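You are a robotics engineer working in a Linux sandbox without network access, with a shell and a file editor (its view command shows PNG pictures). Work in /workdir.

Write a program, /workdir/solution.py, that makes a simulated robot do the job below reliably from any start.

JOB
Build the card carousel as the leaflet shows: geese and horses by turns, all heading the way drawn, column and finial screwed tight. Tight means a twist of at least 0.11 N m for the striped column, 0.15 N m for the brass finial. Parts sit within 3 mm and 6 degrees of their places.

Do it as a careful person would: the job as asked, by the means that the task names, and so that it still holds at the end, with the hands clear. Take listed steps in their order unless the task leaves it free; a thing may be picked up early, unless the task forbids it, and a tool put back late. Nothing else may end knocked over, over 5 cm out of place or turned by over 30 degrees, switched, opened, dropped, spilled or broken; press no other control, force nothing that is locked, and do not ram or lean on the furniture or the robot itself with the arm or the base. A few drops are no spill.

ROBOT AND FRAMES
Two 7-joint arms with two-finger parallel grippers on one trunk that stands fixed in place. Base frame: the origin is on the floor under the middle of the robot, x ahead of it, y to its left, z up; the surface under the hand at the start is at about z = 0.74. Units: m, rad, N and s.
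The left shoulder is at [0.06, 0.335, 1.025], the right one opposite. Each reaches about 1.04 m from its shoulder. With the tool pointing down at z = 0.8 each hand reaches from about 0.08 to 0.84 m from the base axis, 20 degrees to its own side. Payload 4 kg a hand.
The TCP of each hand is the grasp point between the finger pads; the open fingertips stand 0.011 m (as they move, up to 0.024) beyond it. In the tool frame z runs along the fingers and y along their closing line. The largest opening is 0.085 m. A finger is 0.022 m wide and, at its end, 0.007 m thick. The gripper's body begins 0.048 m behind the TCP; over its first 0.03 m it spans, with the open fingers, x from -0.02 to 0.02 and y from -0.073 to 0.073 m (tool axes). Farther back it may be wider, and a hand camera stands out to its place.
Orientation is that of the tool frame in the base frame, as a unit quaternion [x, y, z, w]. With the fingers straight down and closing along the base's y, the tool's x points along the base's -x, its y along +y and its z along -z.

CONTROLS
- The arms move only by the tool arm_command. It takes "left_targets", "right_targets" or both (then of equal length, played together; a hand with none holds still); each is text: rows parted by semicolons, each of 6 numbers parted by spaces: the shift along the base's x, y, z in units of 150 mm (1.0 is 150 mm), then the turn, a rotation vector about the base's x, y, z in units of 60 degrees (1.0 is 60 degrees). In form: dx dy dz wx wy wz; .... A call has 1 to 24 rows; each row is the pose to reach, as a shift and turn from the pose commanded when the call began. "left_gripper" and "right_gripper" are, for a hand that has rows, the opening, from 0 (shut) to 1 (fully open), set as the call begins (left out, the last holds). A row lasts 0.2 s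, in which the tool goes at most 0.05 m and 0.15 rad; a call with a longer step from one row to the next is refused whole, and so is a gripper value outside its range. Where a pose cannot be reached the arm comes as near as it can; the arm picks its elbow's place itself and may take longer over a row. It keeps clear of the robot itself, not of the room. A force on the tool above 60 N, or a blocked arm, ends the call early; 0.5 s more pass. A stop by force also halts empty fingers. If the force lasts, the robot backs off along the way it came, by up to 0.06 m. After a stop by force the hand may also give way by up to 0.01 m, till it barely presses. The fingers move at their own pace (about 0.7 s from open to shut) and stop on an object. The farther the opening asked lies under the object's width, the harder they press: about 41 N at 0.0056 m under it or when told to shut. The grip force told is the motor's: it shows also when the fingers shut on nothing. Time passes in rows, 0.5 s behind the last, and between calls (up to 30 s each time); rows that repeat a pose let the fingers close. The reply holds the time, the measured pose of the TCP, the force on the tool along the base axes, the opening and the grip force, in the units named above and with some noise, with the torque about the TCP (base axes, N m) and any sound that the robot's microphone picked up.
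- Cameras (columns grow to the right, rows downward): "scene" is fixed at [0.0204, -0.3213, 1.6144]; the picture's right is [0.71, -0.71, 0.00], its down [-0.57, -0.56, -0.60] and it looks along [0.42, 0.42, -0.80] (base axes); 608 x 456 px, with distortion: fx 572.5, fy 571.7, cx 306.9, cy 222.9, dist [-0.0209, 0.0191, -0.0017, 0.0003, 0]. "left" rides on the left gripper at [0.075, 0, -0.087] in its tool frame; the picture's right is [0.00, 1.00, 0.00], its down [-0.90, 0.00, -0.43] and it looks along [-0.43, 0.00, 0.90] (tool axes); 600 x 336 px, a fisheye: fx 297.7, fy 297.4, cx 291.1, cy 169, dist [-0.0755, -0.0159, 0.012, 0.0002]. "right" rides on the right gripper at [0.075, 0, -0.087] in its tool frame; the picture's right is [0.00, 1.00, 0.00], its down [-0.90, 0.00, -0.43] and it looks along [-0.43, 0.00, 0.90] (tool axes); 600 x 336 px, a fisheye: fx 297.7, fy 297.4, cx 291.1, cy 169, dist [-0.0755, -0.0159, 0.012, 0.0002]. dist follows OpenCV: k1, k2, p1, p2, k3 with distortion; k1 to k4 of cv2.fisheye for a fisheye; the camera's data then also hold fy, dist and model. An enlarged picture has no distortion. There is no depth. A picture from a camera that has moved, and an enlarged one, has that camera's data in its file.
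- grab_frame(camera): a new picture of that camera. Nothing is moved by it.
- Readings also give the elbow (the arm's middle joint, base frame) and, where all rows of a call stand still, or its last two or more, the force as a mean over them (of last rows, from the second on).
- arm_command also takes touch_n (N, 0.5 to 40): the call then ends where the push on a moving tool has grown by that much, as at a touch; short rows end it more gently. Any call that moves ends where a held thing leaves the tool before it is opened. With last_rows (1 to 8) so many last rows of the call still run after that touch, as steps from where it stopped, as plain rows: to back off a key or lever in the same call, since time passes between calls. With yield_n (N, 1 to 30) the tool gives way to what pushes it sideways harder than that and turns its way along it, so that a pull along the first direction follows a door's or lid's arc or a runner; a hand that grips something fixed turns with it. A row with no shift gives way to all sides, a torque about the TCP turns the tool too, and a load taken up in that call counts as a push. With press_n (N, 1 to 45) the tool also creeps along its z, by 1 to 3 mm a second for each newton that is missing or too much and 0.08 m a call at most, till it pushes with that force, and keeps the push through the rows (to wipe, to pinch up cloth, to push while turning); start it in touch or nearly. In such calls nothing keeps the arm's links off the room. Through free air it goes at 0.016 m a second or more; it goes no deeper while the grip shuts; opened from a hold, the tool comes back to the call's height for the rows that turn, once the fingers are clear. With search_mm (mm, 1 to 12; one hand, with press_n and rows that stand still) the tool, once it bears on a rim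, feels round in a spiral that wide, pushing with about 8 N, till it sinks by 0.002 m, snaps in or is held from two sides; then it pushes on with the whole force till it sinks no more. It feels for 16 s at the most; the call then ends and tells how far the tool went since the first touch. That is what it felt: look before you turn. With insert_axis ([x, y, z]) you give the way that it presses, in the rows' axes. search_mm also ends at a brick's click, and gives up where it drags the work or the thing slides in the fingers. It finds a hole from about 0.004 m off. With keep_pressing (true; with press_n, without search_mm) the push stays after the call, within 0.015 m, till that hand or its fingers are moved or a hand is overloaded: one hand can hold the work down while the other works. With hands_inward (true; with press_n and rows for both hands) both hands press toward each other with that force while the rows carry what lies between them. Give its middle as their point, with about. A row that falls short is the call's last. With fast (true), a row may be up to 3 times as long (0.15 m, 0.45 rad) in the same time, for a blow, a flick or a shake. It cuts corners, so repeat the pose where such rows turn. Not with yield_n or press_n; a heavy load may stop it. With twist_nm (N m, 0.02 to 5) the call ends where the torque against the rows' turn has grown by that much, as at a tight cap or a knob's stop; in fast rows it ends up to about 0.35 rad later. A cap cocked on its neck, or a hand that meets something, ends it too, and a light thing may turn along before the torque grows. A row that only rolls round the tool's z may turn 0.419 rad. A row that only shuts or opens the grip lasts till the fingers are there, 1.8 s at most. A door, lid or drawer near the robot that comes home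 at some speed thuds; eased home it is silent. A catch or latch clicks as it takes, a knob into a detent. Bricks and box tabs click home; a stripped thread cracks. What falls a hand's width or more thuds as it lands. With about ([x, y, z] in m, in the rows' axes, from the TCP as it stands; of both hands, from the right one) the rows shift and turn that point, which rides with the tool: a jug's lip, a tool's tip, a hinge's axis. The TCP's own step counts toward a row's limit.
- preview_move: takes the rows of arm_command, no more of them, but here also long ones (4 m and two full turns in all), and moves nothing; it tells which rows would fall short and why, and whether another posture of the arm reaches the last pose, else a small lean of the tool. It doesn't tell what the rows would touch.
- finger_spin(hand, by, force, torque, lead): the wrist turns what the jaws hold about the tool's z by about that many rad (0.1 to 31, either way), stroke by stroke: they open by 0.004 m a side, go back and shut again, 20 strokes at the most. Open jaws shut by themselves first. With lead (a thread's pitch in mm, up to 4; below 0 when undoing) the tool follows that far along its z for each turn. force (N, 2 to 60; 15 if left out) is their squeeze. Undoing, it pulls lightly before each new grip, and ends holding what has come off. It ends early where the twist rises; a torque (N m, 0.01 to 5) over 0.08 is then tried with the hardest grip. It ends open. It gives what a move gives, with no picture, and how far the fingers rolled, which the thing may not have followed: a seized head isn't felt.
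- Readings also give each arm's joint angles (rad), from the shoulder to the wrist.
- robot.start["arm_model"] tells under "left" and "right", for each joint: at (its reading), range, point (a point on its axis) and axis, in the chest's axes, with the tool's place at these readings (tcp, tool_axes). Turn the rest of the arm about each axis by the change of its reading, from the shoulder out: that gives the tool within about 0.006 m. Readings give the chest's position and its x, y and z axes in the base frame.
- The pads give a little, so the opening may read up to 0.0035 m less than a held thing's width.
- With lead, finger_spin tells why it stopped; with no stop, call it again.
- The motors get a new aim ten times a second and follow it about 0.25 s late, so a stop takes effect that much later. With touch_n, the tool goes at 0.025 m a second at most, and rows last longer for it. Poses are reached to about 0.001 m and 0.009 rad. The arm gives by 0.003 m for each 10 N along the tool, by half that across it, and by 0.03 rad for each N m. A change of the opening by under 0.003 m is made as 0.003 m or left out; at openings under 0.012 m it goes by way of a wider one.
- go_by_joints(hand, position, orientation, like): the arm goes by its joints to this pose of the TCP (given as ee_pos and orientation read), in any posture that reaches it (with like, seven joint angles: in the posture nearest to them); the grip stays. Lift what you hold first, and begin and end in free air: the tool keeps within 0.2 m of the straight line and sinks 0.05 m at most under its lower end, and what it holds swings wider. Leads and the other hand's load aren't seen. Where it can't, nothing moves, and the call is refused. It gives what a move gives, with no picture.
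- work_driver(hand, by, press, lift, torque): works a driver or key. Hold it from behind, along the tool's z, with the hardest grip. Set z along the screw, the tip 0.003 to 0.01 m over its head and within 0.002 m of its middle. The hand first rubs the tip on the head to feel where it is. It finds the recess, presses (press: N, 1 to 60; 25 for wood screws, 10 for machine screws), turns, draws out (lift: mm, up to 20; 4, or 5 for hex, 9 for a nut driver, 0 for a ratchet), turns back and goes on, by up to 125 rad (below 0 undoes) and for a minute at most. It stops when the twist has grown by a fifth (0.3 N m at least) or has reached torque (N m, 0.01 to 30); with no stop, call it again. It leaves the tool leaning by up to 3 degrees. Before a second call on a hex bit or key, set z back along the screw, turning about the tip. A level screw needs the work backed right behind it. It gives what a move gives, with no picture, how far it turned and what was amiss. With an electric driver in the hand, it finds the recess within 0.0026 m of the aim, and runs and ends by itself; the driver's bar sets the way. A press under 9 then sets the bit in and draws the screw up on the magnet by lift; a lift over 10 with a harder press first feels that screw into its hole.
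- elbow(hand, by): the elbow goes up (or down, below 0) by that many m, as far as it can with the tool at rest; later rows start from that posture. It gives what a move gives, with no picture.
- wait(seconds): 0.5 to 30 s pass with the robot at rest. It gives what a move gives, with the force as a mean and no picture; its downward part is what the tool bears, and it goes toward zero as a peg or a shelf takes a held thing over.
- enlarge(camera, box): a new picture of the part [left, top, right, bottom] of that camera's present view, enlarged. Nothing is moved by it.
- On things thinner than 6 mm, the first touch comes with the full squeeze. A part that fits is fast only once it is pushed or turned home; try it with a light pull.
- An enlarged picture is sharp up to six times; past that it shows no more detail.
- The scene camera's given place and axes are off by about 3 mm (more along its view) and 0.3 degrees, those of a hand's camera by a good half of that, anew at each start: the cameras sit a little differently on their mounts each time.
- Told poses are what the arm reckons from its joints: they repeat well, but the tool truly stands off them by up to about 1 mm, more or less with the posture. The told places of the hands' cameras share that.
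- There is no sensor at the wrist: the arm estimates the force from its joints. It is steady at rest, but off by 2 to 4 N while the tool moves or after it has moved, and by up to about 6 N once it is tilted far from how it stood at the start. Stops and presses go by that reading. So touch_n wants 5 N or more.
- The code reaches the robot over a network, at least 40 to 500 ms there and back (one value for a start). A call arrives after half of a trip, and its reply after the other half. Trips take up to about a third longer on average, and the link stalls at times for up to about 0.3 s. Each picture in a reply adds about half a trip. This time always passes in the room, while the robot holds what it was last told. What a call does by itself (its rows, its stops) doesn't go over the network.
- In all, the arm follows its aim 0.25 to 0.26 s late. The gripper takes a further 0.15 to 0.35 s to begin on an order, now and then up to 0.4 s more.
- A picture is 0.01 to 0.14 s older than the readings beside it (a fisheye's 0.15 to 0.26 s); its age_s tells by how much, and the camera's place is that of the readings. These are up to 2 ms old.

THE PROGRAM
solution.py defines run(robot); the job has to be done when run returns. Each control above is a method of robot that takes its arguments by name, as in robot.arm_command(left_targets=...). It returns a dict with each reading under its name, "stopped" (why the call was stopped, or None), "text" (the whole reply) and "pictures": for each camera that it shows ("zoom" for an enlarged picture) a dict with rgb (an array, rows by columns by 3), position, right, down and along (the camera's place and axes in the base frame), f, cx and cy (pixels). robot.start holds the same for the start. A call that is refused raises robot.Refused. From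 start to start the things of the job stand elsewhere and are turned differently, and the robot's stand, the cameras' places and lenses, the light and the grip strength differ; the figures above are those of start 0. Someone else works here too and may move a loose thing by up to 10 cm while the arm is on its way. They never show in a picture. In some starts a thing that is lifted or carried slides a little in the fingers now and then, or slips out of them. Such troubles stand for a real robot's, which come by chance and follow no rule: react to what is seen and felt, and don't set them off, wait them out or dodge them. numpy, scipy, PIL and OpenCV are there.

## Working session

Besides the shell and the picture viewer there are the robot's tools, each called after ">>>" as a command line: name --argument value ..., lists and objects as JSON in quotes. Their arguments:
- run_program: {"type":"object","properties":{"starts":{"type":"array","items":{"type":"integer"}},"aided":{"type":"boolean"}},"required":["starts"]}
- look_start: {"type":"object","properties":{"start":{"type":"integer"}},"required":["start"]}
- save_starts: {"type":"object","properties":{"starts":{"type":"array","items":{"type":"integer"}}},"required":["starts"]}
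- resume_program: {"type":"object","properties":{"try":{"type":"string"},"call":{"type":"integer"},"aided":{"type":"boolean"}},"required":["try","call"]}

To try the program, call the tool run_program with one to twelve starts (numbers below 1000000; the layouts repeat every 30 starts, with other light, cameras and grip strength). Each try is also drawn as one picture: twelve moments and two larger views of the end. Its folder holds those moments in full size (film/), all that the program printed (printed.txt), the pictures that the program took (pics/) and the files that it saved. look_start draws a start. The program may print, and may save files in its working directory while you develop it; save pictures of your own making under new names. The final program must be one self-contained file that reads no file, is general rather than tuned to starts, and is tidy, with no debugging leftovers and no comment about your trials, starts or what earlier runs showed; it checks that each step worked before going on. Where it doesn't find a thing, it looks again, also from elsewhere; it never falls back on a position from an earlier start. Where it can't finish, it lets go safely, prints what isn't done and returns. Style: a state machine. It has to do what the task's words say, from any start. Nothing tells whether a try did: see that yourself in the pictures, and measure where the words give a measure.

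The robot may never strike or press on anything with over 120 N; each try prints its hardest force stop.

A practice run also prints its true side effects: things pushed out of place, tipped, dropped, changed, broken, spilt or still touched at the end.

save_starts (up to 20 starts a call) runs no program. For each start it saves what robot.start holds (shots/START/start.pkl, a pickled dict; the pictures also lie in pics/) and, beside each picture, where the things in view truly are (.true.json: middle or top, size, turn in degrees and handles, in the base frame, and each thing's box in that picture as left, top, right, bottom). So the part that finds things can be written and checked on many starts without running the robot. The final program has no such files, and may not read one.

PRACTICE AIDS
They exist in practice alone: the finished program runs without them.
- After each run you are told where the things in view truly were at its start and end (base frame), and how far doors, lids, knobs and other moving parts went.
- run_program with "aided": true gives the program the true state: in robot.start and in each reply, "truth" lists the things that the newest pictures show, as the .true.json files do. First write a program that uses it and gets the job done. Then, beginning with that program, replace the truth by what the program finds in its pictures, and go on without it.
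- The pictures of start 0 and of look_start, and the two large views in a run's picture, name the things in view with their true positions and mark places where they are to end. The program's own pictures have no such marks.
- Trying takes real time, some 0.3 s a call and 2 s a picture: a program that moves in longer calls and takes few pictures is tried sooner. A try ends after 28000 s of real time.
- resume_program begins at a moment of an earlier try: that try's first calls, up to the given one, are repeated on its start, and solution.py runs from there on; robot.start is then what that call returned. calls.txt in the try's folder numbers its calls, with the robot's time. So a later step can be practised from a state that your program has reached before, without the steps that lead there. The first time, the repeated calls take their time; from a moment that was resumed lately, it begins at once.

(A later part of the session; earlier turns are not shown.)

```bash
cd /workdir && sed -n 262,356p runs/066_start144/log.txt | cut -c1-230
```

```text
[379 1064s]    f084_horse_fit_freely sup 0.86 p [496.9 -92.2 773.4] loc [ 0. -0. -0.] rot [-0. -0.  0.] TRUE d[-1.  1.  0.] tilt 0 yaw -22.0 (est lean 0.1 yaw -22)
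[379 1064s] == FIND horse 7 t=937 previews 170
[379 1064s]    truth [('dec', 786, 0), ('goo', 824, 0), ('goo', 824, 0), ('goo', 824, 0)]
[384 1078s]    f085_horse_fit_best sup 0.92 p [ 482.6 -276.2  750.4] loc [ 1.2 -0.2  0. ] rot [0.  0.  8.3] TRUE d[-1.  1.  0.] tilt 0 yaw -92.0 (est lean 0.0 yaw -92)
[384 1079s]    f086_horse_fit_freely sup 0.92 p [ 482.6 -276.2  750.4] loc [ 0. -0.  0.] rot [ 0.1 -0.1  0. ] TRUE d[-0.  1.  0.] tilt 0 yaw -92.0 (est lean 0.2 yaw -92)
[384 1079s] == PICK horse 7 t=955 previews 174
[384 1082s]    plan 0.53 w3 o17 right z [-0.02, -0.57, -0.82] x [0.02, 0.82, -0.57]
[386 1085s]    f087_horse_last_look sup 0.79 p [ 482.5 -276.2  750.4] loc [-0.  -0.1  0. ] rot [ 0.   0.  -0.1] TRUE d[-0.  1.  0.] tilt 0 yaw -92.0 (est lean 0.0 yaw -92)
[388 1088s]       r {'touch_n': 10} p [ 482.7 -271.8  853.4] F [ 0.9 -0.4  3.7] Tz 0.23 w 16.8 g 0   
[389 1090s]       r {'right_gripper': 0.0} p [ 482.7 -271.7  853.3] F [ 1.  -0.4  3.7] Tz 0.24 w 2.8 g 21   
[390 1093s] == MOUNT horse 7 t=970 previews 177
[392 1101s]       r {} p [ 475.2 -213.   915.6] F [-0.6 -1.8  1.6] Tz -0.09 w 0.0 g 21 stopped in row 11 (right hand): the held thing left the tool; the commanded pose is now th  
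[392 1101s] !! TROUBLE the right arm did not get through: stopped in row 11 (right hand): the held thing left the tool; the commanded pose is now the measured one
[392 1101s] == RECOVER horse 7 t=976 previews 180
[393 1103s]       r {'right_gripper': 0.1411764705882353} p [ 474.9 -213.4  915.9] F [-1.  -2.4  1.5] Tz 0.13 w 12.0 g 0   
[394 1104s] == SURVEY horse 7 t=980 previews 180
[397 1111s]       l {'left_gripper': 1.0} p [ 315.1  152.6 1032.1] F [ 1.   0.2 -0.9] Tz -0.18 w 85.2 g 0   
[407 1127s]       r {'right_gripper': 1.0} p [ 315.4 -187.8 1032.7] F [0.9 0.7 3. ] Tz 0.14 w 84.8 g 0   
[414 1137s]    TRUTH [([0.483, -0.275, 0.801], -92.0, 0), ([0.496, -0.091, 0.824], -22.0, 0), ([0.48, -0.35, 0.801], -92.0, 0), ([0.482, -0.276, 0.826], -92.0, 0), ([0.482, -0.276, 0.846], -92.0, 0), ([0.47, -0.242, 0.769], -146.0
[414 1143s]    mat [461. -45. 749.] -2 leaflet [689. -33. 740.] -3 base [515. -43. 780.]; horse [ 483. -355.  801.]; horse [ 485. -237.  746.]; canopy [551. 221. 773.]; finial [ 377. -145.  762.]; flag [ 373. -291.  778.]
[414 1143s] == FIND horse 7 t=1021 previews 198
[414 1143s]    truth [('dec', 786, 0), ('goo', 824, 0), ('goo', 824, 0), ('goo', 824, 0)]
[418 1158s]    f088_horse_fit_best sup 0.21 p [ 465.2 -274.7  764.9] loc [-19.8 -18.9  12.8] rot [-24.   10.1 -35.4] TRUE d[ -9. -13.  21.] tilt 77 yaw -146.0 (est lean 109.1 yaw -129)
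[418 1162s]    f089_horse_fit_best sup 0.22 p [ 468.8 -274.5  767.4] loc [16.2 21.4 13.1] rot [ 25.5  -3.6 -27.4] TRUE d[ -7. -13.  22.] tilt 77 yaw -146.0 (est lean 113.5 yaw 45)
[418 1165s]    f090_horse_fit_best sup 0.44 p [ 468.2 -264.1  766.4] loc [0.4 3.9 9.7] rot [12.4  3.4 -1.2] TRUE d[ -8. -18.  32.] tilt 77 yaw -146.0 (est lean 125.8 yaw 34)
[418 1168s]    f091_horse_fit_best sup 0.44 p [ 457.6 -266.6  762.5] loc [-11.8  -4.3   7.3] rot [-12.3   4.2  -2.2] TRUE d[ -4. -15.  33.] tilt 77 yaw -146.0 (est lean 121.4 yaw -146)
[418 1171s]    f092_horse_fit_best sup 0.32 p [ 463.5 -264.   763.6] loc [5.5 0.1 0.8] rot [ 0.  -2.6 -0.1] TRUE d[ -6. -18.  34.] tilt 77 yaw -146.0 (est lean 124.4 yaw 34)
[418 1174s]    f093_horse_fit_best sup 0.41 p [ 489.3 -185.6  708.8] loc [-1.4 -0.1  1.5] rot [0.  3.9 0.1] TRUE d[ -6. -16.  32.] tilt 77 yaw -146.0 (est lean 56.3 yaw -146)
[418 1175s]    f094_horse_fit_freely sup 0.46 p [ 469.2 -263.6  766.6] loc [-1.  -0.   0.5] rot [0.  2.7 0. ] TRUE d[ -7. -18.  33.] tilt 77 yaw -146.0 (est lean 127.3 yaw 34)
[422 1199s]    f095_horse_fit_best sup 0.17 p [508.1 -72.4 817.5] loc [-17.9  31.    0.3] rot [25.2  6.4 23.4] TRUE d[-14.  28.  26.] tilt 0 yaw -22.0 (est lean 113.0 yaw -230)
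[422 1202s]    f096_horse_fit_best sup 0.16 p [533.1 -74.6 776. ] loc [-7.1 10.5 -1.8] rot [ 24.5  12.2 -11.8] TRUE d[-21.  26.  26.] tilt 0 yaw -22.0 (est lean 64.5 yaw -222)
[422 1205s]    f097_horse_fit_best sup 0.21 p [488.1 -75.6 826.5] loc [-13.9  17.2  -1.2] rot [25.3  4.9 18. ] TRUE d[-9. 20. 29.] tilt 0 yaw -22.0 (est lean 128.8 yaw -222)
[422 1210s]    f098_horse_fit_best sup 0.18 p [488.8 -77.  828.6] loc [ 12.2 -19.1  -0.7] rot [-26.4  -3.   19.7] TRUE d[-9. 21. 28.] tilt 0 yaw -22.0 (est lean 130.6 yaw -43)
[422 1213s]    f099_horse_fit_best sup 0.20 p [488.1 -75.8 827.2] loc [ 0.5  0.4 -0.2] rot [   2.9    2.9 -179.2] TRUE d[-9. 19. 30.] tilt 0 yaw -22.0 (est lean 131.4 yaw -41)
[422 1217s]    f100_horse_fit_best sup 0.19 p [ 519.8 -138.9  757.5] loc [-7.3  6.1  2.7] rot [ 4.7  5.6 -0.8] TRUE d[-8. 17. 30.] tilt 0 yaw -22.0 (est lean 44.0 yaw -39)
[422 1218s]    f101_horse_fit_freely sup 0.18 p [488.7 -77.1 830.6] loc [ 3.4  2.3 -1.3] rot [ 6.6 -8.4  3. ] TRUE d[-8. 15. 32.] tilt 0 yaw -22.0 (est lean 139.4 yaw -220)
[426 1242s]    f102_horse_fit_best sup 0.26 p [ 467.6 -238.8  721.3] loc [20.8 24.7  9.3] rot [ 20.7 -12.3 -29.3] TRUE d[-4. 45. 33.] tilt 77 yaw -146.0 (est lean 73.6 yaw -238)
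[426 1247s]    f103_horse_fit_best sup 0.19 p [ 478.6 -236.4  718.6] loc [-10.4 -27.4   5.1] rot [-15.8  11.1  33.2] TRUE d[-5. 42. 35.] tilt 77 yaw -146.0 (est lean 72.0 yaw 60)
[426 1252s]    f104_horse_fit_best sup 0.18 p [ 462.3 -243.1  691.3] loc [-11.   28.3  -5.1] rot [ 14.7  12.2 -35.7] TRUE d[-1. 42. 49.] tilt 77 yaw -146.0 (est lean 55.1 yaw -247)
[426 1255s]    f105_horse_fit_best sup 0.21 p [ 456.7 -246.3  700.8] loc [  1.4 -24.4  -0. ] rot [-23.9   7.2  37.7] TRUE d[-2. 42. 38.] tilt 77 yaw -146.0 (est lean 52.9 yaw 21)
[426 1260s]    f106_horse_fit_best sup 0.20 p [ 471.1 -235.8  724.2] loc [-1.4 -4.9 -1.6] rot [ -3.8  -1.2 -64. ] TRUE d[-5. 43. 33.] tilt 77 yaw -146.0 (est lean 76.1 yaw -267)
[426 1264s]    f107_horse_fit_best sup 0.18 p [ 476.  -330.9  750.7] loc [ 4.3 -0.3  4.1] rot [   2.5   -5.  -124.2] TRUE d[-4. 40. 32.] tilt 77 yaw -146.0 (est lean 106.1 yaw -266)
[426 1265s]    f108_horse_fit_freely sup 0.27 p [ 468.3 -238.9  721.9] loc [-0.2 -0.8  0.3] rot [ 3.3 -0.2  0.2] TRUE d[-6. 44. 31.] tilt 77 yaw -146.0 (est lean 70.9 yaw -233)
[430 1287s]    f109_horse_fit_best sup 0.16 p [ 486.1 -223.3  750.4] loc [-10.3   0.7   0. ] rot [  0.    0.  -26.9] TRUE d[-16. -19. -32.] tilt 77 yaw -146.0 (est lean 0.0 yaw 73)
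[430 1288s]    f110_horse_fit_best sup 0.14 p [ 494.4 -221.6  750.4] loc [10.1  7.7  0. ] rot [ 0.   0.  24.2] TRUE d[-24. -20. -32.] tilt 77 yaw -146.0 (est lean 0.0 yaw -56)
[430 1290s]    f111_horse_fit_best sup 0.14 p [ 491.4 -218.6  750.4] loc [-7.9  3.1  0. ] rot [ 0.   0.  10.4] TRUE d[-21. -23. -32.] tilt 77 yaw -146.0 (est lean 0.0 yaw -190)
[430 1291s]    f112_horse_fit_best sup 0.16 p [ 483.2 -226.7  750.4] loc [-10.2  -9.4   0. ] rot [ 0.   0.  24.2] TRUE d[-13. -15. -32.] tilt 77 yaw -146.0 (est lean 0.0 yaw 64)
[430 1292s]    f113_horse_fit_best sup 0.16 p [ 484.  -227.   750.4] loc [ 9.7 10.1  0. ] rot [ 0.   0.  28.3] TRUE d[-14. -15. -32.] tilt 77 yaw -146.0 (est lean 0.0 yaw -112)
[430 1294s]    f114_horse_fit_best sup 0.18 p [ 491.1 -219.   750.4] loc [ 7.7 -3.6  0. ] rot [ 0.   0.  -8.4] TRUE d[-21. -23. -32.] tilt 77 yaw -146.0 (est lean 0.0 yaw -28)
[430 1298s]    f115_horse_fit_best sup 0.20 p [ 479.2 -205.3  744.5] loc [ 8.6  4.3 -5.9] rot [ 15.7 -19.6 -16.6] TRUE d[-23. -20. -21.] tilt 77 yaw -146.0 (est lean 25.0 yaw 86)
[430 1299s]    f116_horse_fit_best sup 0.20 p [ 494.1 -229.7  750.4] loc [-8.  -1.6  0. ] rot [  0.    0.  -33.8] TRUE d[-24. -12. -32.] tilt 77 yaw -146.0 (est lean 0.0 yaw 52)
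[430 1301s]    f117_horse_fit_best sup 0.20 p [ 498.9 -227.7  750.4] loc [5.7 6.2 0. ] rot [  0.    0.  -31.7] TRUE d[-29. -14. -32.] tilt 77 yaw -146.0 (est lean 0.0 yaw -126)
[430 1302s]    f118_horse_fit_best sup 0.17 p [ 494.3 -233.2  750.4] loc [-7.5  8.9  0. ] rot [ 0.   0.  34.3] TRUE d[-24.  -9. -32.] tilt 77 yaw -146.0 (est lean 0.0 yaw -180)
[430 1303s]    f119_horse_fit_best sup 0.24 p [ 491.9 -233.1  750.4] loc [-6.1 -9.8  0. ] rot [0.  0.  7.4] TRUE d[-22.  -9. -32.] tilt 77 yaw -146.0 (est lean 0.0 yaw 33)
[430 1305s]    f120_horse_fit_best sup 0.23 p [ 491.8 -232.9  750.4] loc [6.1 9.6 0. ] rot [0.  0.  9.5] TRUE d[-22.  -9. -32.] tilt 77 yaw -146.0 (est lean 0.0 yaw -145)
[430 1306s]    f121_horse_fit_best sup 0.18 p [ 493.2 -233.2  750.4] loc [ 6.6 -9.5  0. ] rot [ 0.   0.  32.8] TRUE d[-23.  -9. -32.] tilt 77 yaw -146.0 (est lean 0.0 yaw -1)
[430 1309s]    f122_horse_fit_best sup 0.30 p [ 500.9 -217.7  728.3] loc [-12.9 -26.4  -4.8] rot [-20.2   1.7 -31.8] TRUE d[-30. -16.  -9.] tilt 77 yaw -146.0 (est lean 9.7 yaw 50)
[430 1311s]    f123_horse_fit_freely sup 0.31 p [ 503.2 -219.2  723. ] loc [-0.4 -3.2 -5. ] rot [-0.7  2.  -4.5] TRUE d[-33. -16.  -4.] tilt 77 yaw -146.0 (est lean 7.6 yaw 45)
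[435 1338s]    f124_horse_fit_best sup 0.18 p [ 477.1 -258.6  750.4] loc [1.9 7.3 0. ] rot [  0.    0.  -21.7] TRUE d[ -7.  17. -32.] tilt 77 yaw -146.0 (est lean 0.0 yaw -62)
[435 1340s]    f125_horse_fit_best sup 0.15 p [ 467.6 -252.9  750.4] loc [ 9.1 -5.6  0. ] rot [ 0.   0.  28.7] TRUE d[  2.  11. -32.] tilt 77 yaw -146.0 (est lean 0.0 yaw -191)
[435 1341s]    f126_horse_fit_best sup 0.21 p [ 473.8 -252.1  750.4] loc [6.4 9.3 0. ] rot [ 0.   0.  33.4] TRUE d[ -4.  10. -32.] tilt 77 yaw -146.0 (est lean 0.0 yaw 53)
[435 1342s]    f127_horse_fit_best sup 0.22 p [ 473.9 -267.4  750.4] loc [3.8 3.6 0. ] rot [ 0.   0.  -5.1] TRUE d[ -4.  25. -32.] tilt 77 yaw -146.0 (est lean 0.0 yaw -105)
[435 1344s]    f128_horse_fit_best sup 0.19 p [ 473.7 -253.4  750.4] loc [10. -1.  0.] rot [  0.   0. -28.] TRUE d[ -4.  11. -32.] tilt 77 yaw -146.0 (est lean 0.0 yaw 52)
[435 1345s]    f129_horse_fit_best sup 0.18 p [ 473.6 -252.6  750.4] loc [-6.  -8.9  0. ] rot [ 0.   0.  32.9] TRUE d[ -4.  11. -32.] tilt 77 yaw -146.0 (est lean 0.0 yaw -127)
[435 1348s]    f130_horse_fit_best sup 0.21 p [ 483.5 -239.1  741.6] loc [-5.8 26.3 -8.8] rot [19.9 -3.2 28.5] TRUE d[ -4.  11. -20.] tilt 77 yaw -146.0 (est lean 20.0 yaw -10)
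[435 1350s]    f131_horse_fit_best sup 0.17 p [ 474.  -258.1  750.4] loc [-9.  -2.3  0. ] rot [ 0.   0.  -5.3] TRUE d[ -4.  16. -32.] tilt 77 yaw -146.0 (est lean 0.0 yaw -110)
[435 1351s]    f132_horse_fit_best sup 0.18 p [ 472.1 -256.4  750.4] loc [10.1  4.6  0. ] rot [  0.    0.  -23.7] TRUE d[ -2.  14. -32.] tilt 77 yaw -146.0 (est lean 0.0 yaw 51)
[435 1353s]    f133_horse_fit_best sup 0.19 p [ 475.1 -259.1  750.4] loc [-5.1  6.7  0. ] rot [  0.   0. -34.] TRUE d[ -5.  17. -32.] tilt 77 yaw -146.0 (est lean 0.0 yaw -79)
[435 1355s]    f134_horse_fit_best sup 0.18 p [ 474.5 -259.5  750.4] loc [-2.6 -7.5  0. ] rot [ 0.   0.  29.6] TRUE d[ -4.  18. -32.] tilt 77 yaw -146.0 (est lean 0.0 yaw -135)
[435 1357s]    f135_horse_fit_best sup 0.15 p [ 472.9 -257.1  750.4] loc [ 1.7 10.3  0. ] rot [ 0.   0.  33.3] TRUE d[ -3.  15. -32.] tilt 77 yaw -146.0 (est lean 0.0 yaw 48)
[435 1358s]    f136_horse_fit_best sup 0.14 p [ 471.9 -256.4  750.4] loc [ 9.2 -6.3  0. ] rot [ 0.   0.  34.6] TRUE d[ -2.  14. -32.] tilt 77 yaw -146.0 (est lean 0.0 yaw -191)
[435 1361s]    f137_horse_fit_best sup 0.24 p [ 471.9 -245.5  755.3] loc [-20.7  -7.6   4.9] rot [-20.3  18.3 -32.4] TRUE d[ -8.  25. -31.] tilt 77 yaw -146.0 (est lean 27.0 yaw -136)
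[435 1364s]    f138_horse_fit_best sup 0.37 p [ 470.8 -241.5  748.1] loc [-0.2 -0.3 -8.2] rot [ -2.1   2.4 -10.2] TRUE d[ -7.  24. -23.] tilt 77 yaw -146.0 (est lean 29.8 yaw -146)
[435 1367s]    f139_horse_fit_best sup 0.26 p [ 480.8 -287.4  838.2] loc [3.2 1.  7.8] rot [   4.7    1.3 -178.4] TRUE d[ -7.  22. -24.] tilt 77 yaw -146.0 (est lean 152.4 yaw -137)
[435 1369s]    f140_horse_fit_freely sup 0.37 p [ 467.9 -243.7  748.3] loc [3.5 0.  0.9] rot [ 0.1 -2.8  0.3] TRUE d[ -6.  25. -24.] tilt 77 yaw -146.0 (est lean 28.9 yaw -146)
[439 1395s]    f141_horse_fit_best sup 0.20 p [ 484.9 -328.5  750.4] loc [10.1  9.7  0. ] rot [  0.    0.  -24.7] TRUE d[ -5. -21.   0.] tilt 0 yaw -92.0 (est lean 0.0 yaw -75)
[439 1396s]    f142_horse_fit_best sup 0.23 p [ 484.8 -329.   750.4] loc [-10.4  -9.3   0. ] rot [  0.    0.  -25.8] TRUE d[ -5. -21.   0.] tilt 0 yaw -92.0 (est lean 0.0 yaw -256)
[439 1398s]    f143_horse_fit_best sup 0.19 p [ 479.1 -337.7  750.4] loc [  6.1 -11.9   0. ] rot [ 0.   0.  33.9] TRUE d[  1. -12.   0.] tilt 0 yaw -92.0 (est lean 0.0 yaw 44)
[439 1399s]    f144_horse_fit_best sup 0.18 p [ 477.9 -337.9  750.4] loc [ 7.9 10.2  0. ] rot [0.  0.  2.3] TRUE d[  2. -12.   0.] tilt 0 yaw -92.0 (est lean 0.0 yaw -108)
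[439 1400s]    f145_horse_fit_best sup 0.17 p [ 478.9 -334.8  750.4] loc [ -4.6 -10.1   0. ] rot [  0.    0.  -20.4] TRUE d[  1. -15.   0.] tilt 0 yaw -92.0 (est lean 0.0 yaw 50)
[439 1402s]    f146_horse_fit_best sup 0.20 p [ 480.8 -333.5  750.4] loc [-8.5  8.1  0. ] rot [ 0.   0.  31.5] TRUE d[ -1. -16.   0.] tilt 0 yaw -92.0 (est lean 0.0 yaw -138)
[439 1405s]    f147_horse_fit_best sup 0.22 p [ 479.  -351.   743.7] loc [23.5 -9.3 -6.7] rot [-14.3 -20.5 -32.7] TRUE d[ -3. -20.  11.] tilt 0 yaw -92.0 (est lean 24.7 yaw -85)
[439 1406s]    f148_horse_fit_best sup 0.34 p [ 482.9 -341.   750.4] loc [-11.1   4.8   0. ] rot [  0.    0.  -34.5] TRUE d[-3. -9.  0.] tilt 0 yaw -92.0 (est lean 0.0 yaw 70)
[439 1408s]    f149_horse_fit_best sup 0.32 p [ 482.9 -341.   750.4] loc [11.2 -4.8  0. ] rot [  0.    0.  -34.6] TRUE d[-3. -9.  0.] tilt 0 yaw -92.0 (est lean 0.0 yaw -110)
[439 1409s]    f150_horse_fit_best sup 0.19 p [ 486.8 -333.8  750.4] loc [-3.2  4.1  0. ] rot [ 0.  0. 15.] TRUE d[ -7. -16.   0.] tilt 0 yaw -92.0 (est lean 0.0 yaw -181)
[439 1410s]    f151_horse_fit_best sup 0.44 p [ 482.  -342.9  750.4] loc [-11.8  -8.    0. ] rot [ 0.   0.  25.4] TRUE d[-2. -7.  0.] tilt 0 yaw -92.0 (est lean 0.0 yaw 70)
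[439 1412s]    f152_horse_fit_best sup 0.39 p [ 482.6 -341.5  750.4] loc [10.3  7.4  0. ] rot [ 0.   0.  25.4] TRUE d[-3. -9.  0.] tilt 0 yaw -92.0 (est lean 0.0 yaw -110)
[439 1413s]    f153_horse_fit_best sup 0.24 p [ 487.  -333.2  750.4] loc [ 3.2 -3.5  0. ] rot [ 0.   0.  17.6] TRUE d[ -7. -17.   0.] tilt 0 yaw -92.0 (est lean 0.0 yaw 2)
[439 1417s]    f154_horse_fit_best sup 0.45 p [ 485.4 -333.3  746.6] loc [-4.4  0.5 -3.8] rot [ -1.9  -6.5 -34.6] TRUE d[ -3. -11.   4.] tilt 0 yaw -92.0 (est lean 6.7 yaw 70)
[439 1418s]    f155_horse_fit_freely sup 0.45 p [ 481.8 -343.2  748.3] loc [-10.3  -0.1   2.9] rot [0. 8. 0.] TRUE d[-2. -8.  2.] tilt 0 yaw -92.0 (est lean 1.4 yaw 70)
[439 1418s] !! TROUBLE the horse is not in sight
[439 1418s] == RECOVER horse 7 t=1207 previews 222
[440 1434s] == SURVEY horse 7 t=1235 previews 222
[458 1463s]    TRUTH [([0.47, -0.242, 0.769], -146.0, 77), ([0.496, -0.091, 0.824], -22.0, 0), ([0.48, -0.35, 0.801], -92.0, 0)]
[458 1468s]    mat [461. -45. 749.] -2 leaflet [689. -33. 740.] -3 base [517. -43. 780.]; horse [ 481. -351.  801.]; horse [ 495. -261.  759.]; canopy [551. 221. 773.]; finial [ 377. -145.  762.]; flag [ 373. -287.  778.]
```

```bash
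cd /workdir && sed -n 135,195p src/25_kinds.py; sed -n '/def read/,$p' src/35_room.py
```

```text
        return [Pose((z - pose.point(self.surface)[:, 2].min()) * EZ).spun(yaw) @ pose
                for pose in tipped for z in floors for yaw in np.arange(0, 2 * np.pi, step)]

    def guesses(self, spotted):
        """How it may be placed where it was spotted, each with its leeway about its middle; the likeliest first."""
        middle, sector, spin = spotted.point(self.middle), 60 * DEG, 32 if self.period else 0
        yaws = sector * np.array([0, 3, 1, -1, 2, -2] if self.period > sector else [0])
        standing = [(Pose(at_height(middle, z)).spun(spotted.yaw + yaw), leeway(10, 10, 0, (0, 0, spin)))
                    for z in sorted(self.rests, key=lambda z: abs(z - spotted.p[2])) for yaw in yaws]
        if spotted.lean < 45 * DEG:
            tipped = [(spotted, leeway(10, 10, 12, (20, 20, spin)))]
            upright = tipped + standing if spotted.p[2] > max(self.rests) + 3 * MM else standing + tipped
        elif self.foot:
            return [(spotted @ Pose(R=turn(flip * EZ)), leeway(8, 12, 8, (25, 12, 35))) for flip in (0, np.pi)]
        else:
            upright = [(spotted, leeway(6, 10, 0.17 * self.height / MM, (12, 12, 0)))] + standing
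        lying = self.fallen(sector, (MAT_Z,)) if self.lying_grips and not self.foot else []
        return upright + [(pose.shifted(at_height(middle, 0)), leeway(8, 10, 10, (32, 25, 0))) for pose in lying]

    def second_guesses(self, pose):
        """For a fallen slim part of which only the pole has been fitted: rolled any way, and with either end first."""
        poses = [pose, pose.turned(np.pi * pose.R[:, 0], pose.point(self.middle))]
        return [(guess, leeway(3, 3, 10, (4, 4, 180))) for guess in poses if self.foot and pose.lean > 20 * DEG]


def figure(name, body, colour, points):
    own = [Patch(colour, points, 0.7), Patch("gold yellow", on_axis(24, 32, 68, 80, 94), 0.6),
           Patch("white pink", in_plane((-12, 68), (-14, 80), (14, 86)), wanted=False)]
    in_holder = [Patch("wood", millimetres((12, 6, 10), (-12, 6, 10), (12, -6, 10), (-12, -6, 10))),
                 Patch("white pink wood", rings(8, (30, 30)), 0.8, wanted=False)]
    face_up = [Patch(colour, in_plane((-3, 5), (3, 5)), 0.4),
               Patch("gold", in_plane((-11, 21), (11, 21), (-11, 90), (11, 90), (0, 110)), wanted=False)]
    solids = [Prism(0, TAB_LENGTH + FIGURE_HEIGHT, half=millimetres(3.5, 1.5)),
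              Prism(27 * MM, 74 * MM, half=millimetres(23, 1.5))]
    return Kind(
        name, joined(lower_pole_shape, upper_pole_shape, card(body)), own + in_holder, solids, DECK_TOP - TAB_LENGTH,
        rests=(HOLDER_TOP - TAB_LENGTH,), period=2 * np.pi,
        grips=grips(FIGURE_THICKNESS, 76 * MM, 17 * MM, (30, 20, 25, 35), (0, 180)),
        lying_grips=edge_grips(7 * MM, 88 * MM) + edge_grips(22 * MM, 12 * MM, 0.3), lying_patches=own + face_up,
        socket=raised(slot_shape, -TAB_LENGTH), mouth=DECK_TOP, foot=tab_shape, beyond_foot=beyond_tab)


BASE = Kind(
    "base", base_shape,
    [Patch("mint", np.concatenate([rings(16, (20, 70)), rings(4, (20, 35))])),
     Patch("mint", rings(16, (20, 83)), wanted=False), Patch("gold yellow", on_axis(35, 45, 55), 0.6)],
    [Prism(0, BASE_HEIGHT, BASE_RADIUS), Prism(BASE_HEIGHT, BASE_HEIGHT + SPINDLE_LENGTH, SHAFT_RADIUS)], MAT_Z)

WASHER = Kind(
    "washer", washer_shape,
    [Patch("blue", rings(8, (4, 11))), Patch("blue", rings(8, (4, 22)), wanted=False)],
    [Prism(0, WASHER_HEIGHT, WASHER_RADIUS)], BASE_TOP, rests=(MAT_Z + 8 * MM, MAT_Z),
    grips=grips(2 * WASHER_RADIUS, 0.3 * MM, 0, (0,)), socket=shaft_shape, mouth=SPINDLE_TOP)

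DECK = Kind(
    "deck", deck_shape,
    [Patch("yellow", np.concatenate([rings(16, (10, 64)), rings(6, (10, 32))])),
     Patch("yellow", rings(16, (10, 78)), wanted=False)],
    [Prism(0, DECK_HEIGHT, DECK_RADIUS), Prism(DECK_HEIGHT, DECK_HEIGHT + DECK_HUB_HEIGHT, DECK_HUB_RADIUS)],
    BASE_TOP + WASHER_HEIGHT, period=60 * DEG,
    grips=grips(2 * DECK_HUB_RADIUS, DECK_HEIGHT + 2 * MM, 6 * MM, (0, -10, -20)),
    def read(self, survey, sought):
        """Takes from a survey where the mat, the leaflet, the carousel and the loose parts are.

        The larger parts are placed first. The sought part, if there is one, may also have fallen.
        """
        if self.mat is None:
            self.read_furniture(survey)
        self.read_carousel(survey)
        loose = [part for part in self.parts if not part.mounted and not (self.load and self.load.part is part)]
        for part in loose:
            part.pose = None
        for kind in sorted({part.kind for part in loose}, key=lambda kind: (-kind.size, kind.name)):
            lying = kind.fallen(8 * DEG, LOW_FLOORS[:1]) if kind is COLUMN else []
            spotted = self.spot(survey, kind, kind.patches, kind.standing(10 * DEG) + lying, self.on_table)
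            for part in loose:
                if part.kind is kind and part is not sought and spotted:
                    part.pose = spotted.pop(0)[1]
            if sought in loose and sought.kind is kind:
                self.leads = self.leads_for(survey, kind, spotted)
                sought.pose = self.leads.pop(0) if self.leads else None
        if not self.holders:
            self.holders = [Pose(at_height(part.pose.p, MAT_Z)) for part in self.parts
                            if part.pose and part.kind in (WASHER, GOOSE, HORSE, FLAG)]

    def spot(self, survey, kind, patches, attitudes, region):
        """Where a loose part may be, as (merit, pose), best first; a place that a bulky part takes up counts less."""
        bulky = [(part.pose, solid) for part in self.standing_about() if not part.kind.foot
                 for solid in part.kind.solids]

        def vacancy(pose):
            points = pose.point(kind.surface)
            taken = np.any([solid.distance((points - at.p) @ at.R) < MM for at, solid in bulky], axis=0)
            return max(1 - 3 * taken.mean(), 0.1)

        found = survey.search(patches, attitudes, region, 30) if attitudes else []
        return sorted([(merit * vacancy(pose), pose) for merit, pose in found if merit > 0.03], key=lambda f: -f[0])

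    def leads_for(self, survey, kind, standing):
        """The poses at which to look for the sought part, the likeliest first."""
        def weighed(merit, pose):
            middle = pose.point(kind.middle)
            off = level_distance(middle, self.left_at.point(kind.middle)) if self.left_at else 0.0
            tried = sum(np.linalg.norm(middle - blank) < 15 * MM for blank in self.blanks)
            return merit * (0.15 + np.exp(-(off / 0.13) ** 2)) * 0.4 ** tried, pose

        def best(found, count):
            return sorted([weighed(*lead) for lead in found], key=lambda lead: -lead[0])[:count]

        patches = kind.lying_patches or kind.patches
        high_floors = [HIGH_FLOORS[part.kind] for part in self.mounted(*HIGH_FLOORS)]
        fallen = [lead for floors, region in ((LOW_FLOORS, self.on_table), (high_floors, self.on_carousel))
                  for lead in self.spot(survey, kind, patches, kind.fallen(10 * DEG, floors), region)]
        found = best(standing, 3) + [(merit * (1.0 if self.left_at else 0.25), pose) for merit, pose in best(fallen, 3)]
        leads = [pose for _, pose in sorted(found, key=lambda lead: -lead[0])]
        seated = self.left_at and self.on_carousel(self.left_at.p) and self.left_at.p[2] < kind.mouth
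        return [self.left_at] + leads if seated else leads

    def read_furniture(self, survey):
        (mat_merit, mat), = survey.search(MAT_PATCHES, [Pose(MAT_Z * EZ).spun(a) for a in degrees(-12, 13, 1)])
        (merit, leaflet), = survey.search(LEAFLET_PATCHES, [Pose(TABLE_Z * EZ).spun(a) for a in degrees(-20, 21, 1)])
        if min(mat_merit, merit) < 0.05:
            raise Trouble("the mat or the leaflet is not in sight")
        self.mat, self.leaflet = mat, leaflet

    def fit_leaflet_behind(self, part):
        """Puts the leaflet back as far as a well measured part seems to reach into it."""
        x, y, _ = (self.leaflet @ SHEET).inverse().point(part.pose.point(part.kind.surface)).T
        depth = x[np.abs(y) < LEAFLET_HALF_WIDTH - 20 * MM].max(initial=0.0)
        self.leaflet = self.leaflet @ Pose(min(depth / np.cos(LEAFLET_LEAN), 8 * MM) * EX)

    def read_carousel(self, survey):
        widest = self.widest()
        (merit, axis), = survey.search(widest.patches, [Pose(widest.seat * EZ)], lambda p: self.on_mat(p, -20 * MM))
        if merit < 0.05:
            raise Trouble("the carousel is not in sight")
        pose = Pose(at_height(axis.p, 0), self.carousel.R)
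        if widest is DECK and self.riders():
            patches = [Patch(patch.colours, (self.carousel.inverse() @ part.pose).point(patch.points), patch.share)
                       for part in self.mounted(*FIGURES) for patch in part.kind.patches[:2]]
            (_, spun), = survey.search(patches, [Pose(R=pose.R).spun(a) for a in degrees(0, 360, 6)],
                                       lambda p: np.linalg.norm(p - pose.p, axis=-1) < 5 * MM)
            pose = Pose(pose.p, spun.R)
        self.move_carousel(pose)

    def on_table(self, points):
        """How well a loose part may be at these points: on or near the mat, and before the leaflet."""
        on_plan, on_mat = self.leaflet.inverse().point(points), self.mat.inverse().point(points)
        return (((on_plan[..., 0] < 0) | (np.abs(on_plan[..., 1]) > LEAFLET_HALF_WIDTH))
                * self.on_mat(points, np.array([0.2, 0.06])) * np.where(on_mat[..., 0] > -MAT_HALF[0] - 0.02, 1.0, 0.3))

    def on_carousel(self, points):
        return np.linalg.norm((points - self.carousel.p)[..., :2], axis=-1) < BASE_RADIUS + 20 * MM

    def widest(self):
        """The kind of the uppermost disc of the carousel."""
        return self.mounted(BASE, DECK, CANOPY)[-1].kind

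    def carousel_shape(self):
        """The outlines of what is seen of the carousel from above, in the frame of its uppermost disc."""
        widest, last = self.widest(), [part.kind for part in self.mounted() if part.kind not in FIGURES][-1]
        shapes = [raised(disc_shape if kind is DECK else kind.shape, kind.seat - widest.seat)
                  for kind in dict.fromkeys([widest, last])]
        if widest is DECK:
            taken = self.riders()
            shapes += [moved(lower_pole_shape if k in taken else slot_shape, seat) for k, seat in enumerate(SEATS)]
        return joined(*shapes)

    def riders(self):
        """The kinds of the mounted figures, by the numbers of their seats."""
        return {round(bearing(self.carousel.inverse().point(part.pose.p)) / DECK.period) % len(SEATS): part.kind
                for part in self.mounted(*FIGURES)}

    def seats(self, kind):
        """The places in the carousel for the next part of this kind, each with a cost."""
        if kind not in FIGURES:
            on_axis_at = Pose(at_height(self.carousel.p, kind.seat))
            return [(0.5 * abs(a) if kind is FLAG else 0.0, on_axis_at.spun(self.mat.yaw - np.pi / 2 + a))
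                    for a in degrees(-180, 180, 15)]
        taken = self.riders()
        return [(0.0, self.carousel.shifted(DECK.seat * EZ) @ seat) for k, seat in enumerate(SEATS)
                if k not in taken and all((other is kind) == ((k - j) % 2 == 0) for j, other in taken.items())]

    def places(self, kind, any_slot):
        """The seats for a part; a figure may, if so told, first be stood in any free slot and either way round."""
        slots = [(1.0, self.carousel.shifted(DECK.seat * EZ) @ seat.spun(flip)) for k, seat in enumerate(SEATS)
                 for flip in (0, np.pi) if kind in FIGURES and any_slot and k not in self.riders()]
        return self.seats(kind) + slots

    def is_seat(self, kind, pose):
        return any(level_distance(pose.p, seat.p) < 5 * MM and turn_between(pose, seat) < 10 * DEG
                   for _, seat in self.seats(kind))

    def free_spots(self, part, room):
        """Points on the mat with this much room round them, the nearest to the carousel first."""
        around = np.concatenate([on_axis(5), ring(5 * MM, room - 20 * MM, 16), rings(12, (80, 55), (125, 55))])
        spots = sorted(self.mat.point(grid(30 * MM, 0.12 * EX, 0.33 * EY)),
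                       key=lambda spot: level_distance(spot, self.carousel.p))
        return [spot for spot in spots if self.gap(spot + around, [part]) > 20 * MM]
```

```bash
cd /workdir && python tools/mont.py out/m.png 1 1200 runs/066_start144/f090_horse_fit_best.jpg runs/066_start144/f094_horse_fit_freely.jpg 2>&1 | tail -2; cat tools/mont.py; sed -n 1,266p src/10_vision.py
```

```text
import sys,cv2,numpy as np
# mont.py out cols size [flip] files...
out,cols,size=sys.argv[1],int(sys.argv[2]),int(sys.argv[3]); fs=sys.argv[4:]
flip=fs[0]=='flip'
if flip: fs=fs[1:]
ims=[]
for f in fs:
    im=cv2.imread(f)
    if flip: im=im[::-1,::-1].copy()
    h,w=im.shape[:2]; s=size/w
    im=cv2.resize(im,(size,int(round(h*s))),interpolation=cv2.INTER_AREA if s<1 else cv2.INTER_CUBIC)
    cv2.putText(im,f.split('/')[-1][:-4],(3,12),0,0.45,(0,255,255),1)
    ims.append(im)
H=max(i.shape[0] for i in ims)
ims=[np.pad(i,((0,H-i.shape[0]),(0,0),(0,0))) for i in ims]
while len(ims)%cols: ims.append(ims[0]*0)
cv2.imwrite(out,np.vstack([np.hstack(ims[i:i+cols]) for i in range(0,len(ims),cols)]))


# ---------------------------------------------------------------- pictures

def through_fisheye(local, distortion):
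    """Where points in a fisheye camera's axes are seen, in focal lengths from the picture's middle."""
    angle = np.minimum(np.arctan2(np.hypot(local[..., 0], local[..., 1]), local[..., 2]), 1.4)
    bent = angle * np.polyval(np.append(distortion[::-1], 1), angle ** 2)
    return bent[..., None] * unit(local[..., :2] + 1e-9)


class View:
    """A picture of a hand's camera, whole (a fisheye) or enlarged, with the poses of camera and tool."""

    def __init__(self, picture, mount_error):
        self.rgb = picture["rgb"].astype(np.float32)
        axes = np.array([picture["right"], picture["down"], picture["along"]]).T
        self.told = Pose(picture["position"], Rotation.from_matrix(axes).as_matrix())
        self.tool = self.told @ CAMERA.inverse()
        self.f = picture["f"]
        self.middle = np.array([picture["cx"], picture["cy"]])
        self.fisheye = picture["dist"] if picture.get("model") == "fisheye" else None
        self.set_mount(mount_error)

    def set_mount(self, mount_error):
        self.camera = self.told.nudged(mount_error)
        self.eye = self.camera.p

    def project(self, points):
        local = (np.asarray(points) - self.eye) @ self.camera.R
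        if self.fisheye is not None:
            return self.f * through_fisheye(local, self.fisheye) + self.middle
        return self.f * local[..., :2] / np.maximum(local[..., 2:], 1e-3) + self.middle

    def pixels_per_metre(self, point):
        return self.f / max((point - self.eye) @ self.camera.R[:, 2], 1e-3)

    def sample(self, pixels, image=None):
        """The values at these pixels; NaN outside the picture."""
        image = self.rgb if image is None else image
        flat = np.asarray(pixels, np.float32).reshape(-1, 2)
        padded = np.pad(flat, ((0, -len(flat) % 1024), (0, 0))).reshape(-1, 1024, 2)
        values = cv2.remap(image, padded, None, cv2.INTER_LINEAR, borderValue=(np.nan,) * 4)
        return values.reshape((-1,) + image.shape[2:])[:len(flat)].reshape(np.shape(pixels)[:-1] + image.shape[2:])

    def colours(self, points):
        return self.sample(self.project(points))

    def blind(self, points):
        """Takes out of the picture what lies behind the body that these points span."""
        ahead = points[(points - self.eye) @ self.camera.R[:, 2] > 10 * MM]
        hidden = np.zeros(self.rgb.shape[:2], np.uint8)
        if len(ahead) > 2:
            cv2.fillConvexPoly(hidden, cv2.convexHull(self.project(ahead).astype(np.int32)), 1)
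        self.rgb[hidden > 0] = np.nan


# ---------------------------------------------------------------- outlines
# An outline is an array (n, 2, 3): points on the edges of a part, each with its edge's direction.
# A shape is a function that gives a part's outline as an eye sees it, both in the part's frame.

def arc(centre, radius, count, start=0.0, end=2 * np.pi):
    angle = start + (np.arange(count) + 0.5) * (end - start) / count
    outward = np.stack([np.cos(angle), np.sin(angle), 0 * angle], 1)
    return np.stack([np.asarray(centre) + radius * outward, np.cross(EZ, outward)], 1)


def circle(z, radius, count):
    return arc(z * EZ, radius, count)


def line(a, b, count):
    a, b = np.asarray(a, float), np.asarray(b, float)
    share = (np.arange(count)[:, None] + 0.5) / count
    return np.stack([a + share * (b - a), np.tile(unit(b - a), (count, 1))], 1)


def polygon(corners, spacing):
    """The edges from corner to corner."""
    return np.concatenate([line(a, b, max(1, int(np.linalg.norm(b - a) / spacing)))
                           for a, b in zip(corners[:-1], corners[1:])])


def flanks(eye, radius, low, high, count, narrowing=0.0):
    """The two sides of a cylinder or cone about z, as seen from the eye; none if it is seen end on."""
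    off_axis, at_eye = np.hypot(eye[0], eye[1]), radius - narrowing * (eye[2] - low) / (high - low)
    if off_axis < abs(at_eye) + 0.1 * abs(eye[2] - high):
        return np.zeros((0, 2, 3))
    sides = [heading(bearing(eye) + sign * np.arccos(at_eye / off_axis)) for sign in (-1, 1)]
    return np.concatenate([line(radius * side + low * EZ, (radius - narrowing) * side + high * EZ, count)
                           for side in sides])


def facing_arc(eye, z, radius, count, far=False, half_span=75 * DEG):
    """The part of a circle about z that is nearest to the eye, or farthest from it."""
    middle = bearing(eye) + (np.pi if far else 0.0)
    return arc(z * EZ, radius, count, middle - half_span, middle + half_span)


def steepness(eye, z):
    """The tangent of the angle at which the eye looks down on the point of the axis at this height."""
    return (eye[2] - z) / max(np.hypot(eye[0], eye[1]), MM)


def rim(eye, z, radius, count, side=1):
    """The upper or lower rim of a cylinder about z: all of it if its face is well seen, else its near side."""
    return circle(z, radius, 2 * count) if side * steepness(eye, z) > 0.3 else facing_arc(eye, z, radius, count)


def placed(outline, pose):
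    return np.stack([pose.point(outline[:, 0]), outline[:, 1] @ pose.R.T], 1)


def moved(shape, pose):
    back = pose.inverse()
    return lambda eye: placed(shape(back.point(eye)), pose)


def raised(shape, z):
    return moved(shape, Pose(z * EZ))


def joined(*shapes):
    return lambda eye: np.concatenate([shape(eye) for shape in shapes])


def seen_outline(shape, pose, view):
    return moved(shape, pose)(view.eye)


def leeway(x=0.0, y=0.0, z=0.0, about=(0, 0, 0)):
    """How far a pose may be off: three shifts in millimetres and three turns in degrees."""
    return np.append(millimetres(x, y, z), np.array(about) * DEG)


def image_normals(view, points, directions):
    """Where edges are in the picture, and the directions along them and across them."""
    pixels = view.project(points)
    along = unit(view.project(points + 1e-4 * directions) - pixels + 1e-12)
    return pixels, along, along[..., ::-1] * [1, -1]


class Edges:
    """For each point of an outline, the picture's edge that lies across it within reach (pixels)."""

    def __init__(self, view, outline, reach):
        pixels, along, self.normals = image_normals(view, outline[:, 0], outline[:, 1])
        steps = np.arange(-reach - 2.5, reach + 2.51, 0.5)
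        grid = (pixels[:, None, None] + steps[:, None, None] * self.normals[:, None, None]
                + np.array([-1.5, 0, 1.5])[:, None] * along[:, None, None])
        profile = np.sqrt(view.sample(grid).mean(2) + 8)
        slope = np.linalg.norm(gaussian_filter1d(profile, 2, axis=1, order=1), axis=2)[:, 4:-4]
        steps = steps[4:-4]
        self.in_view = np.isfinite(slope).all(1)
        slope = np.nan_to_num(slope)
        peak = (slope[:, 1:-1] >= slope[:, :-2]) & (slope[:, 1:-1] > slope[:, 2:])
        merit = peak * np.minimum(slope[:, 1:-1], 0.5) * (1 - 0.5 * (steps[1:-1] / reach) ** 2)
        best, rows = merit.argmax(1) + 1, np.arange(len(pixels))
        before, top, after = (slope[rows, best + k] for k in (-1, 0, 1))
        offset = steps[best] + 0.25 * (before - after) / np.minimum(before - 2 * top + after, -1e-9)
        self.found = self.in_view & peak.any(1) & (top > 0.05)
        self.pixels = pixels + np.where(self.found, offset, 0)[:, None] * self.normals

    def misfit(self, view, outline):
        return ((view.project(outline[:, 0]) - self.pixels) * self.normals).sum(1)[self.found]


def softened(misfits):
    """Misfits for a sum of squares in which those far above 1 count for little."""
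    return np.sign(misfits) * np.sqrt(np.log1p(misfits ** 2))


def fit(views, shape, pose, freedom, frame):
    """Fits a part's outline to the edges close by.

    freedom holds how far the pose may be off, as three shifts and three turns in the frame's axes
    and about its origin. Several views may each be a little off, as the arm's told poses are.
    Returns the pose and the share of the outline that has an edge on it.
    """
    free = np.flatnonzero(freedom)
    in_frame, slack = frame.inverse() @ pose, 0.15 * MM * (len(views) > 1)

    def posed(values):
        six = np.zeros(6)
        six[free] = values[:len(free)] * freedom[free]
        return frame.nudged(six) @ in_frame

    def as_seen(values):
        pose, slips = posed(values), slack * values[len(free):].reshape(-1, 2)
        return [pose.shifted(view.camera.R[:, :2] @ slip) for view, slip in zip(views, slips)]

    def misfits(values):
        return np.concatenate([edge.misfit(view, placed(outline, pose))
                               for view, outline, edge, pose in zip(views, outlines, edges, as_seen(values))])

    values, scale = np.zeros(len(free) + 2 * len(views)), np.mean([view.pixels_per_metre(pose.p) for view in views])
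    for reach in (1.5 * MM, 0.7 * MM, 0.4 * MM):
        span, poses = max(2.0, np.ceil(reach * scale)), as_seen(values)
        outlines = [shape(pose.inverse().point(view.eye)) for view, pose in zip(views, poses)]
        edges = [Edges(view, placed(outline, pose), span) for view, outline, pose in zip(views, outlines, poses)]
        noise = max(0.5, 0.2 * span)
        values = least_squares(lambda x: np.append(softened(misfits(x) / noise), x), values, max_nfev=25).x
    on_edge = np.abs(misfits(values)) < max(0.9, 0.2 * MM * scale)
    return posed(values), on_edge.sum() / sum(max(e.in_view.sum(), 0.6 * len(e.in_view)) for e in edges)


class Slopes:
    """A picture's changes of colour, blurred over a length at some point."""

    def __init__(self, view, point, length):
        self.view = view
        blur = max(1.0, length * view.pixels_per_metre(point))
        smooth = cv2.GaussianBlur(np.sqrt(np.nan_to_num(view.rgb) + 8), (0, 0), blur)
        hidden = cv2.dilate(np.isnan(view.rgb[..., :1]).astype(np.uint8), np.ones((2 * int(blur) + 1,) * 2))
        smooth[hidden > 0] = np.nan
        self.across, self.down = (cv2.Sobel(smooth, cv2.CV_32F, dx, 1 - dx) * blur / 8 for dx in (1, 0))

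    def along(self, outline, poses):
        """How well the outline lies on edges at each of the stacked poses, from 0 to 1."""
        points, directions = (outline[:, k] @ poses.R.transpose(0, 2, 1) for k in (0, 1))
        pixels, _, normals = image_normals(self.view, poses.p[:, None] + points, directions)
        slope = (self.view.sample(pixels, self.across) * normals[..., :1]
                 + self.view.sample(pixels, self.down) * normals[..., 1:])
        strength = np.nan_to_num(np.sqrt(dot(slope, slope)), nan=0.05)
        return (strength / (strength + 0.3)).mean(1)


def find(views, shape, guess, spans, frame=None, blank=None):
    """Finds a part by its outline; returns its pose and the share of the outline that has an edge on it.

    spans holds how far the guess may be off, as three shifts and three turns in the axes of the frame
    (or of the guess) and about its origin. blank is a further outline, on which no edges should lie.
    A swarm of poses is sifted on ever sharper pictures, and the best of them is fitted.
    """
    frame, spans = frame or guess, np.asarray(spans, float)
    in_frame, random = frame.inverse() @ guess, np.random.default_rng(0)
    size = np.linalg.norm(in_frame.point(shape(guess.inverse().point(views[0].eye))[:, 0]), axis=1).max()
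    sweeps = spans * np.repeat([1, 0.6 * size], 3)
    free = np.flatnonzero(spans)
    count = 30 * int(np.clip(np.prod(sweeps[free] / (2.5 * MM)), 10 * len(free), 150))
    coarse = min((np.prod(2 * sweeps[free]) / count) ** (1 / len(free)), 4 * MM)
    swarm, best = random.uniform(-1, 1, (count, 6)), guess
    for step in np.geomspace(coarse, min(coarse, 0.4 * MM), 2 * len(free)):
        poses = Pose(frame.point(swarm[:, :3] * spans[:3]), frame.R @ turns(swarm[:, 3:] * spans[3:])) @ in_frame
        scores = np.zeros(count)
        for view in views:
            slopes, eye = Slopes(view, frame.p, step / 2), best.inverse().point(view.eye)
            scores += slopes.along(shape(eye)[::1 + (step > MM)], poses)
            scores -= 0.4 * slopes.along(blank(eye), poses) if blank else 0
        fittest = np.argsort(-scores)[:count // 30]
        best, swarm = poses[fittest[0]], np.tile(swarm[fittest], (30, 1))
        steps = random.normal(size=(count, 6)) * step / np.maximum(sweeps, step)
        steps[:len(fittest)] = 0
        swarm = np.clip(swarm + steps * random.uniform(0, 1.5, (count, 1)), -1, 1)
        leaps = np.arange(2 * count // 3, count)
        swarm[leaps, random.choice(free, len(leaps))] = random.uniform(-1, 1, len(leaps))
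    return fit(views, shape, best, np.minimum(spans / 2, np.repeat([3 * MM, 3 * DEG], 3)), best @ in_frame.inverse())


def grid(step, *spans):
    """Shifts on a grid that reaches to either side along each of the spanning vectors."""
    shifts = np.zeros((1, 3))
    for span in spans:
        count = round(np.linalg.norm(span) / step)
        shifts = (shifts[:, None] + np.arange(-count, count + 1)[:, None] * step * unit(span)).reshape(-1, 3)
    return shifts
```

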